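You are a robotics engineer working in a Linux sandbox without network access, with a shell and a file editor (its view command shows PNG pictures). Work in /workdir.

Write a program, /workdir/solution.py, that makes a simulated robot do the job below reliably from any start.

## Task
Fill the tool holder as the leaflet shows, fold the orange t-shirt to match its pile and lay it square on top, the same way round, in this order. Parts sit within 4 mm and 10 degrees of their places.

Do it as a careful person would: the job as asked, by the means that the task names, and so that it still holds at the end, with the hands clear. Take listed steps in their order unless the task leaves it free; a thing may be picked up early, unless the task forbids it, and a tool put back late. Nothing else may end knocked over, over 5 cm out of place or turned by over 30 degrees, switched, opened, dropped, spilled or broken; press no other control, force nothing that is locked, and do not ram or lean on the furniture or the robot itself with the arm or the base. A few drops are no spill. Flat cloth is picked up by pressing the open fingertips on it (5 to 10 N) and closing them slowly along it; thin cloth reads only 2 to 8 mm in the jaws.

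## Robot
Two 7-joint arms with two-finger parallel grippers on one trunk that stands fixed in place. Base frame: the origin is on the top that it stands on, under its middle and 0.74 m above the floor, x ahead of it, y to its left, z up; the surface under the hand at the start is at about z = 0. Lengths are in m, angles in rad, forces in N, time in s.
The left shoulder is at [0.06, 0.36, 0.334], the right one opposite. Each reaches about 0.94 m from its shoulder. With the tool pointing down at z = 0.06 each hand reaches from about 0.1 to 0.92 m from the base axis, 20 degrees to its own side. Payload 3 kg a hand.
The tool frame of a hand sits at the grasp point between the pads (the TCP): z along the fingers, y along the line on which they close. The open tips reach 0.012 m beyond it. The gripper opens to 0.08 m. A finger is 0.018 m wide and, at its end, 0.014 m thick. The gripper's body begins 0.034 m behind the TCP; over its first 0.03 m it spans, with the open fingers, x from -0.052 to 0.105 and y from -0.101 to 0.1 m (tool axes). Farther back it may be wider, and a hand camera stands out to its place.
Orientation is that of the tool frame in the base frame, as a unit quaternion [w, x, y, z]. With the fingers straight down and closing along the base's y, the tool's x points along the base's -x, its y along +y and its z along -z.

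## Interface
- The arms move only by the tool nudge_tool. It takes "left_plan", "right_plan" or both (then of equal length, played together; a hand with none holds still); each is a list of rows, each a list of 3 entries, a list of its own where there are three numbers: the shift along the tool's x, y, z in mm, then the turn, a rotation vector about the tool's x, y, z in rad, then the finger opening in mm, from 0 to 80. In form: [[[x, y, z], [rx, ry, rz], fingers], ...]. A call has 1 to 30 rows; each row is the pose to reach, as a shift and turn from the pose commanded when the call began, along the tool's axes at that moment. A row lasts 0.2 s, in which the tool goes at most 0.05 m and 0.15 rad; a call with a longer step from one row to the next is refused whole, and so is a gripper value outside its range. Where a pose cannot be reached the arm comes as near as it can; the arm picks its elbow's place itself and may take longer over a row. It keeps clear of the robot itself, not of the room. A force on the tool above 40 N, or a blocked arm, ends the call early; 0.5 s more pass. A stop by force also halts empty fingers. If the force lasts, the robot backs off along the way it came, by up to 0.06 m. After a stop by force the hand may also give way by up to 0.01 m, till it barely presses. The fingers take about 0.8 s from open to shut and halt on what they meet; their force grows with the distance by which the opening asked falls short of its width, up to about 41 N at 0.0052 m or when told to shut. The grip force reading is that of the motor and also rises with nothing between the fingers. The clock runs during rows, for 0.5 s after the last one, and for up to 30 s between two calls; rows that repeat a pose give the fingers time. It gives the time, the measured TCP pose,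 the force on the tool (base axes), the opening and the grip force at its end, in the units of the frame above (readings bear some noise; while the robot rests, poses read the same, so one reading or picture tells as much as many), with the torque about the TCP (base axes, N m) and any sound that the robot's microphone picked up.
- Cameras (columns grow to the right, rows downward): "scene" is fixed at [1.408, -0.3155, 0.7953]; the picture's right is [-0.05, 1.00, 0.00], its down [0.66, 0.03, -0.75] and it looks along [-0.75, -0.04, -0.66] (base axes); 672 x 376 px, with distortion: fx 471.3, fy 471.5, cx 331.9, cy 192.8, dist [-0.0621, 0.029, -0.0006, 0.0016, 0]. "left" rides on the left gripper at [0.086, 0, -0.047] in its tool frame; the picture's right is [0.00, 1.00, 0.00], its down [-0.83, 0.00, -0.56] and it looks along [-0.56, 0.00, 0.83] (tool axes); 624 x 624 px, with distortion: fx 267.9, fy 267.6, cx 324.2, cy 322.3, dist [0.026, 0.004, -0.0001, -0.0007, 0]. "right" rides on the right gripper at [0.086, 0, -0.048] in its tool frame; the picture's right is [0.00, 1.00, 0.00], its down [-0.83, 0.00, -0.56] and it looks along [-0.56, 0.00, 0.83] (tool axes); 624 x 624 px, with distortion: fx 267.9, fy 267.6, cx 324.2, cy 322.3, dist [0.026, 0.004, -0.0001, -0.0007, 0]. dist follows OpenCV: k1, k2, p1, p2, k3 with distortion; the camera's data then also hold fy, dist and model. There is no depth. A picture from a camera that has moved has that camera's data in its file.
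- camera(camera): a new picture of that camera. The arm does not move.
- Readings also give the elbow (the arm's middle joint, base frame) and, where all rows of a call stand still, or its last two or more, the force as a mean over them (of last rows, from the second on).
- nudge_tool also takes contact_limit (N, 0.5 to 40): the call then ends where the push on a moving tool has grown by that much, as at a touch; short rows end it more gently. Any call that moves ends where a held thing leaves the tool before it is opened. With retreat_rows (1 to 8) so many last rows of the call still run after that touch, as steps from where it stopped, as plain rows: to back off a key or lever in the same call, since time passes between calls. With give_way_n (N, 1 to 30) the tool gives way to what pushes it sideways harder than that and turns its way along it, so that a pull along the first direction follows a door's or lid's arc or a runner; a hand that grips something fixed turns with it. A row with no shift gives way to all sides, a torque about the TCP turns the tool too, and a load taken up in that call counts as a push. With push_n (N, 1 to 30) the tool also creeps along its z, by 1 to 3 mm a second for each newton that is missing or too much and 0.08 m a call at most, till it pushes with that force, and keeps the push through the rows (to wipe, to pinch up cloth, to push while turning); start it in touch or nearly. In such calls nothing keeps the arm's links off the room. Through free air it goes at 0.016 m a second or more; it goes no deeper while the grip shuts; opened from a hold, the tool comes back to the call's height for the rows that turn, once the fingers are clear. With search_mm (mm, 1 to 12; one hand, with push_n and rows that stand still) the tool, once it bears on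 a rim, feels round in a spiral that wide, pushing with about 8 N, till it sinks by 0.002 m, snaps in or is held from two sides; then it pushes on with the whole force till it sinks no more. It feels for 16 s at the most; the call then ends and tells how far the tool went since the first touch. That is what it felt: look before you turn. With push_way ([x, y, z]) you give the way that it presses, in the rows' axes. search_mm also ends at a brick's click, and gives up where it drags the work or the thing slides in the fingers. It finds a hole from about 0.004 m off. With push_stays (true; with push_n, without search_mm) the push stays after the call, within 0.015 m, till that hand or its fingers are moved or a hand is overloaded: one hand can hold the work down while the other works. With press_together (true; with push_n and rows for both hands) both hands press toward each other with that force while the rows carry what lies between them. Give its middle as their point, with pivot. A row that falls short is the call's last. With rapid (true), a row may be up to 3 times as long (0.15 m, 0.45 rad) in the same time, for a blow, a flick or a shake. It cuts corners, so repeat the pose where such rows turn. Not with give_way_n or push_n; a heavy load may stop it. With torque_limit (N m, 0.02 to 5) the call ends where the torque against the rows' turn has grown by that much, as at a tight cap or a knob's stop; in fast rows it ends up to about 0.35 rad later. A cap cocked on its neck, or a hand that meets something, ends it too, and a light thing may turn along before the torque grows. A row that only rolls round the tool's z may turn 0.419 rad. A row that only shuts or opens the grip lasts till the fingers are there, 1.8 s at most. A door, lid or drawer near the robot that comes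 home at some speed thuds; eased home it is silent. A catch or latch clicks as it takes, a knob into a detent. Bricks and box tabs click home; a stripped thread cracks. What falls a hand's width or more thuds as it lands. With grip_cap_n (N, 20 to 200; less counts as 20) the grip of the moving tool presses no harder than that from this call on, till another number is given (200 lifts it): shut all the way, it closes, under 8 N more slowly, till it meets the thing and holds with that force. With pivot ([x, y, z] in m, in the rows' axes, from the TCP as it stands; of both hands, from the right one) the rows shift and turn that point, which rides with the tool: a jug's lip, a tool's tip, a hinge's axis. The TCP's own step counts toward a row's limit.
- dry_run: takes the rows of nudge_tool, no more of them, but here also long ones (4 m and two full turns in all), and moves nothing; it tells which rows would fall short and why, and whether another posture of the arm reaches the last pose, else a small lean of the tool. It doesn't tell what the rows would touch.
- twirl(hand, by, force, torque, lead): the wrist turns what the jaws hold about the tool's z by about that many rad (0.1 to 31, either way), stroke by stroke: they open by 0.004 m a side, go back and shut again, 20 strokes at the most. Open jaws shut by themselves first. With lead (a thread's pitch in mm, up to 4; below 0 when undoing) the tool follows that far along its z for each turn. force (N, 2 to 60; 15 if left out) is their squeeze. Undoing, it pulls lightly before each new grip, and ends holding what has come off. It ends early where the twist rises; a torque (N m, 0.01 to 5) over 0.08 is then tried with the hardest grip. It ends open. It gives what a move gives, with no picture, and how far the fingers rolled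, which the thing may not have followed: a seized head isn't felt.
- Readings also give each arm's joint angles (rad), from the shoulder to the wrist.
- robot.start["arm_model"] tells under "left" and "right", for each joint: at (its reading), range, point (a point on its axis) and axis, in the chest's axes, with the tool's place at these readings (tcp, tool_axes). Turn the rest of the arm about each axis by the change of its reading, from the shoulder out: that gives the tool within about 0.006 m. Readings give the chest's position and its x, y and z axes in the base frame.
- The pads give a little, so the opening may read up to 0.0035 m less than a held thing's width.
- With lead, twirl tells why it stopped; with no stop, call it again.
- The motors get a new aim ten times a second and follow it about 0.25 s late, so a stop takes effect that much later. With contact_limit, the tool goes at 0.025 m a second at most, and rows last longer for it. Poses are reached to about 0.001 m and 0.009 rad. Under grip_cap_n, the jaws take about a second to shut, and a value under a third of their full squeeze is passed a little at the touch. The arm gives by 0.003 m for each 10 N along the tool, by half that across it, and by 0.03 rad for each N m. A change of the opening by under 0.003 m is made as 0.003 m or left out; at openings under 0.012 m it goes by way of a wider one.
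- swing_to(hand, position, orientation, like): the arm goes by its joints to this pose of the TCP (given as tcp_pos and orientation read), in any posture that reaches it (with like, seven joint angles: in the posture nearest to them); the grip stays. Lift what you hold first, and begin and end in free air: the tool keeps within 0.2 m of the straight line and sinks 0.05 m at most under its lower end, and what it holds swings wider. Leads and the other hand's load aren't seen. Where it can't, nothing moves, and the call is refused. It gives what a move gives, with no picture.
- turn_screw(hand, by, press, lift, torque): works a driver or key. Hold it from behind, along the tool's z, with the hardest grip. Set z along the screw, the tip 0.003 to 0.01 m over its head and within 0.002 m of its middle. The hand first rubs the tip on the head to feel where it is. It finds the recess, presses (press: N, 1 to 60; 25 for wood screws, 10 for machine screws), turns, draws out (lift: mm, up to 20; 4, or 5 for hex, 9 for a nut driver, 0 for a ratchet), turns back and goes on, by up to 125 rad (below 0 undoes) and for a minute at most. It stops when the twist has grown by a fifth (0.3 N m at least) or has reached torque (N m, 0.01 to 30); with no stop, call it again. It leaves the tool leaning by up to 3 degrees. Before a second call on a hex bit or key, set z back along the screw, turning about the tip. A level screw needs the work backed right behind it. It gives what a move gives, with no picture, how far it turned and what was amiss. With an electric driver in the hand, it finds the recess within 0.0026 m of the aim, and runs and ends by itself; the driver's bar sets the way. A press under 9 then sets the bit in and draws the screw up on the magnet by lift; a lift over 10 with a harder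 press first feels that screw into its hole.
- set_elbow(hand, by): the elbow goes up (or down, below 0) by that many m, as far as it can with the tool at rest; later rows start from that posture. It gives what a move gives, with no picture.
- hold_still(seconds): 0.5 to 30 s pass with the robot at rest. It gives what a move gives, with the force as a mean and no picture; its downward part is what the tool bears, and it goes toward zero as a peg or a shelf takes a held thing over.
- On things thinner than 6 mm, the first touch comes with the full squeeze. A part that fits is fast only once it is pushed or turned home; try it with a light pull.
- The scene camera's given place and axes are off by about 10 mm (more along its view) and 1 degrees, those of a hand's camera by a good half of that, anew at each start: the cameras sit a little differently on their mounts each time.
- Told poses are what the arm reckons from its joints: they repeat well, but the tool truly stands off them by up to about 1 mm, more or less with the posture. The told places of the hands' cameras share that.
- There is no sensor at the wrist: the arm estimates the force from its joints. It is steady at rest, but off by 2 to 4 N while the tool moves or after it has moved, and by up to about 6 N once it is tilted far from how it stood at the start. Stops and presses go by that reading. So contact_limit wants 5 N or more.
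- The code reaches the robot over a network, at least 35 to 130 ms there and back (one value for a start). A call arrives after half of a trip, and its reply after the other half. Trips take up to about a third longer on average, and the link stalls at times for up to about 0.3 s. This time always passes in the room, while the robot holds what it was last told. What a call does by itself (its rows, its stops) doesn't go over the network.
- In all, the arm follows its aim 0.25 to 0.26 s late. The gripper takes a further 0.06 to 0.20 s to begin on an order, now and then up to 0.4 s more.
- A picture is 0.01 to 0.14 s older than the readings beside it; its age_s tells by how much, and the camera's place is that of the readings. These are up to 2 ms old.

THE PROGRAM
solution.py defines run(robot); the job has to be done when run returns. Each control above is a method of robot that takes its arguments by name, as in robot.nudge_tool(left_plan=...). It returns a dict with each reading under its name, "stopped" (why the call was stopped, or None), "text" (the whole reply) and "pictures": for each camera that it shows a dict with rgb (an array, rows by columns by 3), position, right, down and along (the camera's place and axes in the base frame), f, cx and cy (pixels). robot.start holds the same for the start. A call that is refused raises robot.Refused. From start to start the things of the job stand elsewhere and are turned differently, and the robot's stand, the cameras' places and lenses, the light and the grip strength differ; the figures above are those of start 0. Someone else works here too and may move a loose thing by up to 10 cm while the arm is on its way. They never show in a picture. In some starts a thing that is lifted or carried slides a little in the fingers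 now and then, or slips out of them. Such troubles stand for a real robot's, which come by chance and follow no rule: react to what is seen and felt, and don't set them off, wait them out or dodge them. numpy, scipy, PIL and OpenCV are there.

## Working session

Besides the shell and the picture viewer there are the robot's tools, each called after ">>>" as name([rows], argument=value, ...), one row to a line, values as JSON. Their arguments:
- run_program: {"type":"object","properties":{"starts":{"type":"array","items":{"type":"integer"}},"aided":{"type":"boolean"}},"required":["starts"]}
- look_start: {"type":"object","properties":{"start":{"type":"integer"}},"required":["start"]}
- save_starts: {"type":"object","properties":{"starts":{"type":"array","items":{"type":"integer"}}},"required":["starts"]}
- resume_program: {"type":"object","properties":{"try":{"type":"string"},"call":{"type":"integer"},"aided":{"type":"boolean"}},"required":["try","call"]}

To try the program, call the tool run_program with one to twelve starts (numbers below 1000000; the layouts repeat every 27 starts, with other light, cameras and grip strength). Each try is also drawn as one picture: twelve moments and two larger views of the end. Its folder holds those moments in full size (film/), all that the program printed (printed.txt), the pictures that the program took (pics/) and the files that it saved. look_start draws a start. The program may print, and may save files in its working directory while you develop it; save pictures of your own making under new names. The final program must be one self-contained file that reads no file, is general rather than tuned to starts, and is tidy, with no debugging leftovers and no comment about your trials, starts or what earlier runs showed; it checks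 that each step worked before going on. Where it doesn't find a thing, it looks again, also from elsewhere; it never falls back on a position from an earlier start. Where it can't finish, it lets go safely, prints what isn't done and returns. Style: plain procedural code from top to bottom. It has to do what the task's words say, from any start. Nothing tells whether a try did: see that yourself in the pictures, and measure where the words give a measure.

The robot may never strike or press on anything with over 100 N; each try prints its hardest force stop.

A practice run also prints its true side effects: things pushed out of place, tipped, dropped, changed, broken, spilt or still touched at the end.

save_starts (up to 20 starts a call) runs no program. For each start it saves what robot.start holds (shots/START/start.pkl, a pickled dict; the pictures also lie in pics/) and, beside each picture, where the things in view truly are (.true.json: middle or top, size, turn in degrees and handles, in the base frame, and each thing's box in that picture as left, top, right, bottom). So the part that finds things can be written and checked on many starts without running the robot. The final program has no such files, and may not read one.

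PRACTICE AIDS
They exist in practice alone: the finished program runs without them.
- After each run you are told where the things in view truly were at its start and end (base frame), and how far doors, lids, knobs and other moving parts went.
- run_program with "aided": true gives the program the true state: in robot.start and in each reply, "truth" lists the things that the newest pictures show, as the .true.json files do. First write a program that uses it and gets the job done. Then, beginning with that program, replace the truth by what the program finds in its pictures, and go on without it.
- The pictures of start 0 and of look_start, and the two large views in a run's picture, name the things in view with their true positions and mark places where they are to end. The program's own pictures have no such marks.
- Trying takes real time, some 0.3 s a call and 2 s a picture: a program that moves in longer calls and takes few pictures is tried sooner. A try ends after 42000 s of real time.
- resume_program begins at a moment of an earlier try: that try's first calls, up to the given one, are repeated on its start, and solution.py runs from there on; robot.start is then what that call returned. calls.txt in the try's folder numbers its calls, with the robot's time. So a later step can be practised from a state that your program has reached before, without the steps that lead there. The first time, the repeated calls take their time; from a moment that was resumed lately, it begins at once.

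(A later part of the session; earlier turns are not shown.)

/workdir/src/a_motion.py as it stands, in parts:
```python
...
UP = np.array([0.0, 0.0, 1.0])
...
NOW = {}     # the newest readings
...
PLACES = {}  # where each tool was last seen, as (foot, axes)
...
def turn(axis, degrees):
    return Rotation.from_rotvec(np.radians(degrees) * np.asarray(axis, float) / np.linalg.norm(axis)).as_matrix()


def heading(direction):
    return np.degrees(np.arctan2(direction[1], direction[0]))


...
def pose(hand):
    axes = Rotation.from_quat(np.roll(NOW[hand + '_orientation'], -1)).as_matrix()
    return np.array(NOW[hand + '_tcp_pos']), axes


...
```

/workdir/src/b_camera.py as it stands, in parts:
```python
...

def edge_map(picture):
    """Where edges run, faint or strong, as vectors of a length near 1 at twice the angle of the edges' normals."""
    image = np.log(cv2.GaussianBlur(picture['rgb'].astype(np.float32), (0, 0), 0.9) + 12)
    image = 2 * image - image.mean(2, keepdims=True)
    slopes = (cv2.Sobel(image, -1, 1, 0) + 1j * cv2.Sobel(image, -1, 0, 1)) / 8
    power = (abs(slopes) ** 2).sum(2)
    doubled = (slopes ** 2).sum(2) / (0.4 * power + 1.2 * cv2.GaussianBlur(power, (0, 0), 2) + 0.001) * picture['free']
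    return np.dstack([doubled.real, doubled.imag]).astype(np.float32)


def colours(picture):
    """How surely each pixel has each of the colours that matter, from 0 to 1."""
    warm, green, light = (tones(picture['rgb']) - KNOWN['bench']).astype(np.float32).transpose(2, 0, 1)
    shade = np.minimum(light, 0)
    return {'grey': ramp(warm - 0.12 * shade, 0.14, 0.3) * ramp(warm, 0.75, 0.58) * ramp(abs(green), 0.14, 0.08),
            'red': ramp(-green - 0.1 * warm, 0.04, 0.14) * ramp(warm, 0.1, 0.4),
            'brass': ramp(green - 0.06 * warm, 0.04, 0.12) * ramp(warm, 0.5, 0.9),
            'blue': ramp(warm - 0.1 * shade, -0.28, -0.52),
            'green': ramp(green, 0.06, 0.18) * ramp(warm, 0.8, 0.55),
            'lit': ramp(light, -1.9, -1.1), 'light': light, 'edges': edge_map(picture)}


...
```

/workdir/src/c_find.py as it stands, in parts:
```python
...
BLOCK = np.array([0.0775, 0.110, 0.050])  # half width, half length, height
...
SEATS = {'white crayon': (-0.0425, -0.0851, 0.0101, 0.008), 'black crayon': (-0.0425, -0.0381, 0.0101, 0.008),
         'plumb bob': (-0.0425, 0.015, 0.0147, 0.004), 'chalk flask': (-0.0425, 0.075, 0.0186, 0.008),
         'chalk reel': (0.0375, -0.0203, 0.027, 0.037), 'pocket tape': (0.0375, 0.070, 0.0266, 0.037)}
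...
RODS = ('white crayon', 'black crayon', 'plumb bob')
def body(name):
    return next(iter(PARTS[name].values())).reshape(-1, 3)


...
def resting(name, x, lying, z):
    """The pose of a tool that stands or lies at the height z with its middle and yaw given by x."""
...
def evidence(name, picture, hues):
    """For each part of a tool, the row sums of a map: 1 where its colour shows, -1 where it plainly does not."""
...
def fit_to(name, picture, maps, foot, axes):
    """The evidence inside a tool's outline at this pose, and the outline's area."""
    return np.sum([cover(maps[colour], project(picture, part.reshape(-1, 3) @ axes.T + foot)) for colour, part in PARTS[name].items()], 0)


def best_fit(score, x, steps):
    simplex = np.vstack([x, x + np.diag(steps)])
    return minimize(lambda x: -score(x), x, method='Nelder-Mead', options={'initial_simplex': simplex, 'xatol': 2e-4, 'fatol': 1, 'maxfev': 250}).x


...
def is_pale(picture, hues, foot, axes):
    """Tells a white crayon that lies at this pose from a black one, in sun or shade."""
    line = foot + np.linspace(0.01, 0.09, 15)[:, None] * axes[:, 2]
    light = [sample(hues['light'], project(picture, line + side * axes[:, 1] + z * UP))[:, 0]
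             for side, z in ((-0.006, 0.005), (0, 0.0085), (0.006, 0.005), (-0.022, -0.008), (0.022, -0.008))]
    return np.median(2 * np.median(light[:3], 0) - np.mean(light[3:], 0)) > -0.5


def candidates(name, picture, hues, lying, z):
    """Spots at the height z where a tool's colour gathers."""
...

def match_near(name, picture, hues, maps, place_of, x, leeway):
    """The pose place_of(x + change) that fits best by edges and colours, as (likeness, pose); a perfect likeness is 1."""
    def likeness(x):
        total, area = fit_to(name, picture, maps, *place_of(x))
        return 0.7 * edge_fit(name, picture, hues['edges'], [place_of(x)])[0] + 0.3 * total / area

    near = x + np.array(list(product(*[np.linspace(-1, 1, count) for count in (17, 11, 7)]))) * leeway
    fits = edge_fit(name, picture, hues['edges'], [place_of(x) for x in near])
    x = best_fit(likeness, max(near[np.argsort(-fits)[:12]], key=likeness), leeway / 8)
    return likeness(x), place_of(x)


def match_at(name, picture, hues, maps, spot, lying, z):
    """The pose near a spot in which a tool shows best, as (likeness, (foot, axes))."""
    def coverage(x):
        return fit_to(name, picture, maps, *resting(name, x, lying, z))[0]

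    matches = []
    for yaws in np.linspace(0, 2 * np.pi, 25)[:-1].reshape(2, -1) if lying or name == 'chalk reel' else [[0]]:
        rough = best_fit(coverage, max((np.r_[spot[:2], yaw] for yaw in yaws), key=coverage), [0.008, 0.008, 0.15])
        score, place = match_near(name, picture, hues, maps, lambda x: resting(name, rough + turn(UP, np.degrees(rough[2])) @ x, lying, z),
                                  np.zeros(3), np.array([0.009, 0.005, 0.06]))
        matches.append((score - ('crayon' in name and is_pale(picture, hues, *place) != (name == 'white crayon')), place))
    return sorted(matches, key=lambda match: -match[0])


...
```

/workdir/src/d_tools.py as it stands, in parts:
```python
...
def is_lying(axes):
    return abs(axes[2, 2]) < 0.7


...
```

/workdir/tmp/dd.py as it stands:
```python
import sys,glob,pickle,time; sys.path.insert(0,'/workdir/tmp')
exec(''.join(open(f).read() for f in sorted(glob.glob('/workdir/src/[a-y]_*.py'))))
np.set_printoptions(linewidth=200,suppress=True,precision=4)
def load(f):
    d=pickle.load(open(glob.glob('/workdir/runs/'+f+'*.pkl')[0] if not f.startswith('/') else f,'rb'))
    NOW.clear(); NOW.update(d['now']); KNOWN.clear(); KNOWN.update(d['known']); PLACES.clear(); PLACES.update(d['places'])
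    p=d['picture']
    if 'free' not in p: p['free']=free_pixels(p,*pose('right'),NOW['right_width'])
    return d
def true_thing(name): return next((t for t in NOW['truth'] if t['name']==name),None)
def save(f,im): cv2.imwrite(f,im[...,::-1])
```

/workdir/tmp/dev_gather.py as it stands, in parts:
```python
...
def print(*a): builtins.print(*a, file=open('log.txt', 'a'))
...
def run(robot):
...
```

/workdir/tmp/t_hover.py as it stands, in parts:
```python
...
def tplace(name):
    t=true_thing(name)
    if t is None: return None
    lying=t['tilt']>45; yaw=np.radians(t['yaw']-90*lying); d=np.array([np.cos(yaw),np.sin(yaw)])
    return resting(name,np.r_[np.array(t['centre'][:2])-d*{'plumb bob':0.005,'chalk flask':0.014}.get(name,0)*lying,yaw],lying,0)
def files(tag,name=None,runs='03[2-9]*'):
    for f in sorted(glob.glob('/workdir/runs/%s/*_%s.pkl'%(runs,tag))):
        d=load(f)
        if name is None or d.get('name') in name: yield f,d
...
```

View /workdir/tmp/o.png

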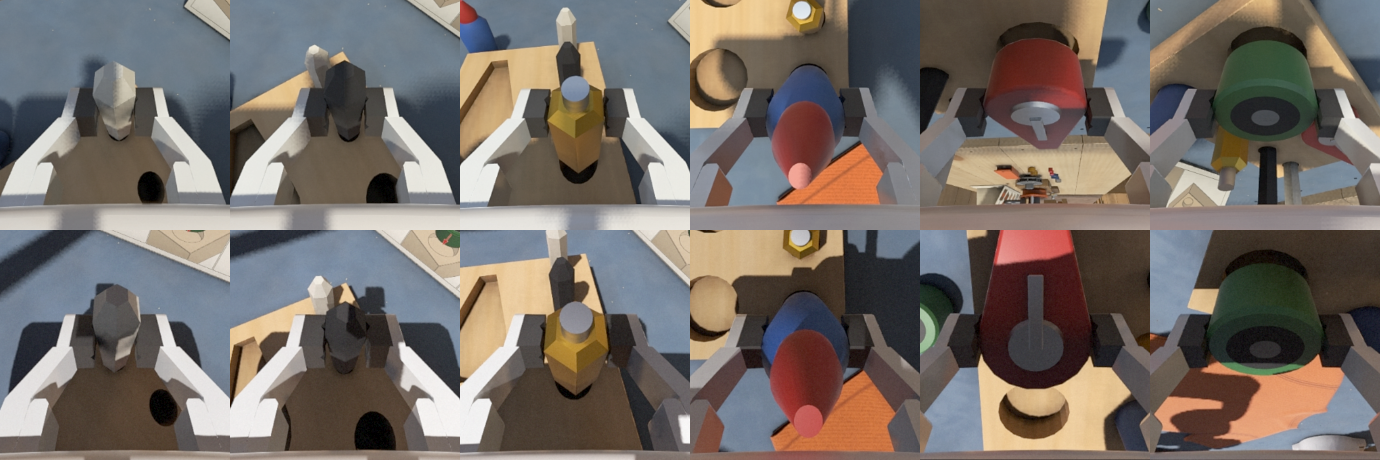

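```bash
cd /workdir; python3 - <<'EOF'
s=open('src/b_camera.py').read()
s=s.replace("def edge_map(picture):","def edge_map(picture, blur):").replace("(0, 0), 0.9) + 12)","(0, 0), blur) + 12)").replace("cv2.Sobel(image, -1, 0, 1)) / 8","cv2.Sobel(image, -1, 0, 1)) * blur / 7").replace("cv2.GaussianBlur(power, (0, 0), 2)","cv2.GaussianBlur(power, (0, 0), 2.2 * blur)")
s=s.replace("def colours(picture):","def colours(picture, distance=None):").replace("""from 0 to 1.\"\"\"
    warm, green, light = (tones""","""from 0 to 1, and the edges of things at that distance.\"\"\"
    warm, green, light = (tones""").replace("edge_map(picture)}","edge_map(picture, max(0.9, 0.2 / (distance or picture['place'][2])))}")
open('src/b_camera.py','w').write(s)
s=open('src/c_find.py').read()
s=s.replace("[:6]]","[:12]]")
a=s.index('def match_at(')
s=s[:a]+'''def matches_at(name, picture, hues, maps, spot, lying, z):
    """The poses near a spot in which a tool shows best, one for each way round, as (likeness, (foot, axes))."""
    def coverage(x):
        return fit_to(name, picture, maps, *resting(name, x, lying, z))[0]

    matches = []
    for yaws in np.linspace(0, 2 * np.pi, 25)[:-1].reshape(2, -1) if lying or name == 'chalk reel' else [[0]]:
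        rough = best_fit(coverage, max((np.r_[spot[:2], yaw] for yaw in yaws), key=coverage), [0.008, 0.008, 0.15])
        frame = turn(UP, np.degrees(rough[2]))
        score, place = match_near(name, picture, hues, maps, lambda x: resting(name, rough + frame @ x, lying, z), [0.009, 0.005, 0.06])
        if 'crayon' not in name or is_pale(picture, hues, *place) == (name == 'white crayon'):
            matches.append((score - 0.1 * (z > 0) - 0.1 * (lying and name not in RODS), place))
    return matches


def spot_tool(name, picture, hues):
    """The pose in which a loose tool shows best in the picture, or None."""
    maps, matches = evidence(name, picture, hues), [(0.6 if 'crayon' in name else 0.3, None)]
    for lying, z in product([True] if name in RODS else [False, True] if name == 'chalk flask' else [False], (0, BLOCK[2])):
        for spot in candidates(name, picture, hues, lying, z):
            matches += matches_at(name, picture, hues, maps, spot, lying, z)
    return max(matches, key=lambda match: match[0])[1]


def spot_tools(picture, names):
    """Notes where those tools are that the picture shows, and tells which they are."""
    hues = colours(picture)
    found = {name: spot_tool(name, picture, hues) for name in names}
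    PLACES.update({name: place for name, place in found.items() if place is not None})
    return [name for name, place in found.items() if place is not None]


def hold_in_view(name, picture, hold):
    """The hold as the hand camera shows it: a tool can shift and tip between the pads."""
    place, hand = pose('right')

    def place_of(x):
        axes = turn(hand[:, 1], np.degrees(x[2])) @ hand @ hold[1].T
        return place - axes @ (hold[0] + [x[1], 0, x[0]] @ across), axes

    across = np.array([np.cross(hold[1][:, 1], UP), hold[1][:, 1], UP])
    hues = colours(picture, 0.09)
    score, (foot, axes) = match_near(name, picture, hues, evidence(name, picture, hues), place_of, [0.01, 0.006, 0.12])
    return score, ((place - foot) @ axes, axes.T @ hand)
'''
s=s.replace("def match_near(name, picture, hues, maps, place_of, x, leeway):","def match_near(name, picture, hues, maps, place_of, leeway):").replace("The pose place_of(x + change) that fits best by edges and colours, as (likeness, pose); a perfect likeness is 1.","The pose place_of(x), x within the leeway, that fits best by edges and colours, and its likeness; 1 is perfect.").replace("near = x + np.array(","near = np.array(").replace("leeway / 8)","np.array(leeway) / 8)")
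open('src/c_find.py','w').write(s)
EOF
cat > tmp/t_hold.py <<'EOF'
from t_hover import *
rng=np.random.default_rng(0)
C={'white crayon':[0,0,.056],'black crayon':[0,0,.056],'plumb bob':[0,0,.0445],'chalk flask':[0,0,.051],'chalk reel':[-.023,0,.016],'pocket tape':[0,0,.015]}
for n in SEATS:
    R=[]
    for f,d in files('put_down',[n]):
        t=true_thing(n)
        if not t or not d['direct']: continue
        P,H=pose('right'); hold=d['hold']
        sh=rng.uniform(-1,1,3)*[0.004,0,0.004]*float(sys.argv[1]); ro=turn([0,1,0],rng.uniform(-5,5)*float(sys.argv[1]))
        h2=(hold[0]+hold[1]@sh,hold[1]@ro)
        q,h=hold_in_view(n,d['picture'],h2)
        A=H@h[1].T; foot=P-A@h[0]; side=np.cross(H[:,1],UP); side/=np.linalg.norm(side)
        e=(foot+A@C[n]-t['centre'])*1000
        A0=H@hold[1].T; e0=(P-A0@hold[0]+A0@C[n]-t['centre'])*1000
        R.append([q,e@side,e[2],np.degrees(np.arcsin(A[:,2]@side)),e0@side,e0[2],t['tilt']])
    R=np.array(R); print(n,len(R)); print(np.round(np.percentile(R,[0,10,50,90,100],axis=0),2).T.tolist())
EOF
cd tmp; python3 t_hold.py 1
```

```text
white crayon 22
[[0.36, 0.39, 0.46, 0.54, 0.58], [-9.01, -7.02, -4.1, -0.78, 1.21], [-18.04, -6.99, 0.68, 3.33, 9.5], [-2.47, -1.72, 2.93, 6.12, 6.96], [-2.47, -1.56, -0.11, 0.79, 1.4], [-1.4, -1.14, 0.22, 1.82, 2.66], [0.0, 0.0, 0.0, 1.0, 180.0]]
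black crayon 21
[[-0.0, 0.36, 0.41, 0.47, 0.54], [-281.43, -6.13, -3.14, -1.46, 1.48], [-20.02, -10.16, -2.5, 4.77, 103.58], [-9.89, -4.48, 2.06, 4.31, 5.3], [-284.69, -2.26, -0.45, 0.76, 1.68], [-1.72, -0.21, 0.52, 2.2, 104.44], [0.0, 0.0, 0.0, 1.0, 90.0]]
plumb bob 19
[[0.24, 0.25, 0.36, 0.45, 0.56], [-8.22, -4.23, -0.8, 0.33, 0.66], [-6.57, -2.19, -0.67, 1.58, 1.7], [-0.3, 0.0, 1.26, 6.35, 6.87], [-2.17, -1.73, -0.33, 0.62, 3.24], [-1.36, -0.63, 0.74, 1.87, 2.6], [0.0, 0.0, 0.0, 1.0, 5.0]]
chalk flask 17
[[0.17, 0.33, 0.44, 0.53, 0.54], [-3.16, -1.87, -0.15, 3.2, 5.72], [-12.92, -7.49, -3.99, 1.23, 4.45], [-8.64, -5.6, 1.4, 4.33, 5.78], [-1.32, -1.16, -0.0, 0.88, 1.0], [-0.9, -0.68, -0.19, 0.28, 0.7], [0.0, 0.0, 0.0, 1.0, 1.0]]
chalk reel 17
[[0.53, 0.59, 0.62, 0.67, 0.68], [-0.37, -0.01, 2.46, 3.96, 4.89], [-2.41, -2.15, -1.77, -0.6, 1.68], [-3.09, -1.82, -0.98, -0.09, 1.11], [-1.21, -0.59, 0.05, 0.68, 0.83], [-0.22, -0.11, 0.07, 0.47, 0.87], [0.0, 0.0, 0.0, 0.0, 1.0]]
pocket tape 16
[[0.45, 0.53, 0.63, 0.66, 0.71], [-0.37, 0.26, 1.19, 1.91, 2.25], [-1.4, -0.79, 0.05, 0.77, 0.98], [-1.98, -1.72, -1.16, -0.39, 5.88], [-1.52, -0.9, -0.06, 0.72, 1.59], [-0.8, -0.7, -0.1, 0.3, 0.4], [0.0, 0.0, 0.0, 0.0, 1.0]]
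```

```bash
cd /workdir; python3 - <<'EOF'
s=open('src/c_find.py').read()
s=s[:s.index('\n\ndef hold_in_view')]
open('src/c_find.py','w').write(s)
s=open('src/b_camera.py').read()
s=s.replace("def colours(picture, distance=None):","def colours(picture):").replace("from 0 to 1, and the edges of things at that distance.","from 0 to 1, and where edges run.").replace("(distance or picture['place'][2])","picture['place'][2]")
open('src/b_camera.py','w').write(s)
EOF
cat > tmp/t_hov2.py <<'EOF'
from t_hover import *
C={'white crayon':[0,0,.056],'black crayon':[0,0,.056],'plumb bob':[0,0,.0445],'chalk flask':[0,0,.051],'chalk reel':[-.023,0,.016],'pocket tape':[0,0,.015]}
for n in sys.argv[1:] or SEATS:
    R=[]
    for f,d in files('pick_up',[n]):
        t=true_thing(n)
        if not t or NOW['right_width']<2*SEATS[n][2]+0.004 or 'start12' in f or 'start17' in f: continue
        p=d['picture']; hues=colours(p); P,H=pose('right'); tp=tplace(n)
        maps=evidence(n,p,hues); ms=[]
        for lying, z in product([True] if n in RODS else [False, True] if n == 'chalk flask' else [False], (0, BLOCK[2])):
            for spot in candidates(n,p,hues,lying,z): ms+=matches_at(n,p,hues,maps,spot,lying,z)
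        if not ms: print('  none',f[14:]); continue
        q,(foot,A)=max(ms,key=lambda m:m[0])
        side=np.cross(H[:,1],UP); side/=np.linalg.norm(side)
        e=(foot+A@C[n]-t['centre'])*1000; k=2 if n in RODS else 0
        ey=(heading(A[:,k])-heading(tp[1][:,k])+180)%360-180 if n in RODS or 'reel' in n else 0
        if np.linalg.norm(e)>4 or abs(ey)>3 or q<(0.6 if 'crayon' in n else 0.3): print('  bad',f[14:],round(q,2),np.round(e),round(ey))
        else: R.append([q,e@side,e@H[:,1],ey])
    R=np.array(R); print(n,len(R),np.round(np.percentile(R,[0,10,50,90,100],axis=0),2).T.tolist())
EOF
cd tmp; python3 t_hov2.py
```

```text
  bad 033_start4/04_pick_up.pkl 0.82 [-7. -9. -0.] -179
  bad 034_start14/04_pick_up.pkl 0.82 [-7. -9. -0.] 180
  bad 034_start16/04_pick_up.pkl 0.79 [ 2.  4. -0.] 0
  bad 034_start18/04_pick_up.pkl 0.87 [ -8. -10.  -0.] -180
white crayon 16 [[0.73, 0.75, 0.84, 0.87, 0.88], [-3.6, -3.49, -2.44, -0.71, -0.48], [-0.76, -0.55, 0.31, 0.82, 1.28], [-0.86, -0.68, 0.06, 0.46, 1.4]]
  bad 032_start1/08_pick_up.pkl 0.77 [-10.  -9.  -0.] -180
  bad 032_start13/12_pick_up.pkl 0.6 [-0.  2. -0.] 0
  bad 032_start13/16_pick_up.pkl 0.35 [ -69. -146.   -0.] -29
  bad 033_start0/08_pick_up.pkl 0.72 [-9. -5. -0.] 180
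  bad 033_start4/08_pick_up.pkl 0.54 [ 3.  3. -0.] 0
  bad 033_start5/08_pick_up.pkl 0.53 [ 2.  2. -0.] -1
  bad 033_start7/08_pick_up.pkl 0.74 [ 3.  4. -0.] 0
  bad 034_start1/08_pick_up.pkl 0.73 [-10.  -8.  -0.] -179
  bad 034_start10/08_pick_up.pkl 0.3 [ 476. -978.   50.] 142
  bad 034_start11/08_pick_up.pkl 0.55 [-10.  -4.  -0.] 179
  bad 034_start15/08_pick_up.pkl 0.65 [-10.  -6.  -0.] 180
  bad 034_start18/08_pick_up.pkl 0.57 [-103. -169.   -0.] -112
  bad 034_start19/08_pick_up.pkl 0.6 [-10.  -6.  -0.] -179
  bad 034_start5/08_pick_up.pkl 0.56 [ 2.  2. -0.] -1
black crayon 11 [[0.64, 0.65, 0.7, 0.74, 0.75], [-3.04, -2.5, -2.07, 0.91, 1.25], [-1.38, -0.15, 0.08, 0.95, 1.0], [-0.51, -0.15, 0.19, 0.39, 0.5]]
plumb bob 32 [[0.53, 0.59, 0.67, 0.68, 0.7], [-1.01, -0.44, 0.67, 2.78, 2.87], [-1.36, -0.57, 0.36, 0.84, 1.43], [-0.49, -0.37, -0.26, 0.26, 1.32]]
chalk flask 18 [[0.56, 0.57, 0.6, 0.65, 0.67], [-1.66, -1.05, -0.08, 1.07, 1.44], [-0.66, -0.3, 0.46, 1.22, 1.27], [0.0, 0.0, 0.0, 0.0, 0.0]]
chalk reel 20 [[0.66, 0.69, 0.74, 0.76, 0.82], [-1.27, -0.76, -0.21, 1.03, 1.28], [-1.69, -0.79, 0.08, 1.03, 1.46], [-1.01, -0.87, -0.13, 0.34, 0.56]]
pocket tape 16 [[0.72, 0.74, 0.77, 0.85, 0.88], [-1.07, -0.72, 0.52, 1.28, 1.37], [-1.26, -1.1, 0.11, 0.62, 0.73], [0.0, 0.0, 0.0, 0.0, 0.0]]
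```

```bash
cd /workdir; cat >> src/c_find.py <<'EOF'


def look_again(name, picture, foot, axes):
    """A tool's pose from close by, or None where it is not within a few mm of the pose expected."""
    ahead = np.cross(pose('right')[1][:, 1], UP)
    middle = foot + axes @ body(name).mean(0)

    def place_of(x):
        spin = turn(UP, np.degrees(x[2]) * (is_lying(axes) or name == 'chalk reel'))
        return middle + x[0] * ahead + x[1] * np.cross(UP, ahead) + spin @ (foot - middle), spin @ axes

    hues = colours(picture)
    score, place = match_near(name, picture, hues, evidence(name, picture, hues), place_of, [0.012, 0.006, 0.06])
    return score, place
EOF
cat > tmp/t_hov2.py <<'EOF'
from t_hover import *
rng=np.random.default_rng(0)
C={'white crayon':[0,0,.056],'black crayon':[0,0,.056],'plumb bob':[0,0,.0445],'chalk flask':[0,0,.051],'chalk reel':[-.023,0,.016],'pocket tape':[0,0,.015]}
for gripped in (False,True):
  for n in sys.argv[1:] or SEATS:
    R=[]
    for f,d in files('pick_up',[n]):
        t=true_thing(n)
        if not t or (NOW['right_width']<2*SEATS[n][2]+0.004)!=gripped or NOW['right_width']<0.005 or 'start12' in f or 'start17' in f: continue
        p=d['picture']; P,H=pose('right'); foot,A=PLACES[n]; tp=tplace(n)
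        if np.linalg.norm(tp[0]-foot)>0.01: continue
        side=np.cross(H[:,1],UP); side/=np.linalg.norm(side)
        qf=max(look_again(n,p,foot+d,A)[0] for d in (0.03*side,-0.03*side,0.02*H[:,1]))
        q,(foot,A)=look_again(n,p,foot+np.r_[rng.uniform(-.002,.002,2),0],A)
        e=(foot+A@C[n]-t['centre'])*1000; k=2 if n in RODS else 0
        ey=(heading(A[:,k])-heading(tp[1][:,k])+180)%360-180 if n in RODS or 'reel' in n else 0
        R.append([q,qf,e@side,e@H[:,1],ey])
    R=np.array(R); print(n,len(R),np.round(np.percentile(R,[0,10,50,90,100],axis=0),2).T.tolist())
EOF
cd tmp; python3 t_hov2.py
```

```text
white crayon 20 [[0.73, 0.75, 0.83, 0.86, 0.88], [0.62, 0.74, 0.82, 0.86, 0.89], [-4.46, -3.54, -2.36, -0.7, -0.55], [-1.28, -0.63, 0.34, 0.78, 1.32], [-0.86, -0.52, 0.08, 0.37, 1.42]]
black crayon 24 [[0.03, 0.5, 0.67, 0.74, 0.75], [0.01, 0.34, 0.62, 0.73, 0.74], [-4.28, -3.43, -2.1, 1.16, 12.25], [-4.99, -1.29, 0.08, 0.91, 2.12], [-1.43, -0.59, -0.08, 0.33, 0.52]]
plumb bob 31 [[0.54, 0.59, 0.67, 0.68, 0.7], [0.16, 0.23, 0.33, 0.68, 0.69], [-0.97, -0.43, 0.64, 2.8, 2.9], [-1.24, -0.44, 0.37, 0.91, 1.52], [-0.55, -0.36, -0.22, 0.29, 1.31]]
chalk flask 18 [[0.56, 0.57, 0.6, 0.65, 0.66], [-0.11, -0.08, -0.03, 0.02, 0.05], [-1.7, -1.11, -0.1, 1.08, 1.43], [-0.68, -0.32, 0.44, 1.17, 1.28], [0.0, 0.0, 0.0, 0.0, 0.0]]
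chalk reel 20 [[0.66, 0.69, 0.74, 0.76, 0.82], [0.12, 0.14, 0.22, 0.75, 0.78], [-1.24, -0.76, -0.21, 1.07, 1.26], [-1.7, -0.76, 0.08, 1.03, 1.44], [-0.94, -0.86, -0.11, 0.29, 0.49]]
pocket tape 16 [[0.71, 0.74, 0.78, 0.85, 0.88], [0.14, 0.24, 0.35, 0.83, 0.87], [-1.06, -0.72, 0.53, 1.24, 1.38], [-1.3, -1.15, 0.11, 0.62, 0.7], [0.0, 0.0, 0.0, 0.0, 0.0]]Traceback (most recent call last):
  File "/workdir/tmp/t_hov2.py", line 10, in <module>
    p=d['picture']; P,H=pose('right'); foot,A=PLACES[n]; tp=tplace(n)
                                              ~~~~~~^^^
KeyError: 'white crayon'
```

```bash
cd /workdir/tmp; sed -i "s/for gripped in (False,True)/for gripped in (True,)/; s/if not t or (NOW/if not t or n not in PLACES or (NOW/" t_hov2.py; python3 t_hov2.py
```

```text
white crayon 18 [[0.22, 0.31, 0.37, 0.42, 0.46], [0.19, 0.22, 0.3, 0.41, 0.44], [-4.85, -4.2, -2.49, -0.39, 2.18], [-1.7, -0.89, 0.34, 1.79, 2.13], [-1.81, -1.11, -0.41, 1.32, 2.41]]
black crayon 18 [[0.22, 0.23, 0.27, 0.33, 0.35], [0.14, 0.2, 0.27, 0.31, 0.32], [-11.09, -9.01, -5.83, -1.84, 0.48], [-2.1, -0.54, 0.43, 2.09, 2.5], [-2.87, -2.33, -0.04, 1.06, 1.71]]
plumb bob 17 [[0.22, 0.24, 0.29, 0.35, 0.38], [0.05, 0.05, 0.11, 0.35, 0.38], [-2.37, -2.17, 0.0, 1.92, 6.08], [-1.6, -0.44, 0.55, 2.2, 3.59], [-0.95, -0.43, 0.01, 1.59, 2.56]]
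chalk flask 15 [[0.22, 0.34, 0.46, 0.52, 0.55], [0.01, 0.01, 0.03, 0.09, 0.11], [-0.77, -0.59, 0.58, 1.08, 1.08], [-0.57, -0.32, 0.16, 0.9, 1.44], [0.0, 0.0, 0.0, 0.0, 0.0]]
chalk reel 17 [[0.54, 0.56, 0.6, 0.67, 0.71], [0.13, 0.17, 0.22, 0.6, 0.67], [-1.72, -1.01, 0.13, 2.75, 2.96], [-1.24, -0.53, 0.15, 0.7, 1.09], [-1.02, -0.98, -0.29, 0.4, 1.48]]
pocket tape 14 [[0.49, 0.53, 0.59, 0.67, 0.69], [0.15, 0.18, 0.59, 0.67, 0.69], [-0.6, -0.18, 0.84, 1.47, 2.23], [-1.36, -0.29, 0.2, 0.77, 1.07], [0.0, 0.0, 0.0, 0.0, 0.0]]
```

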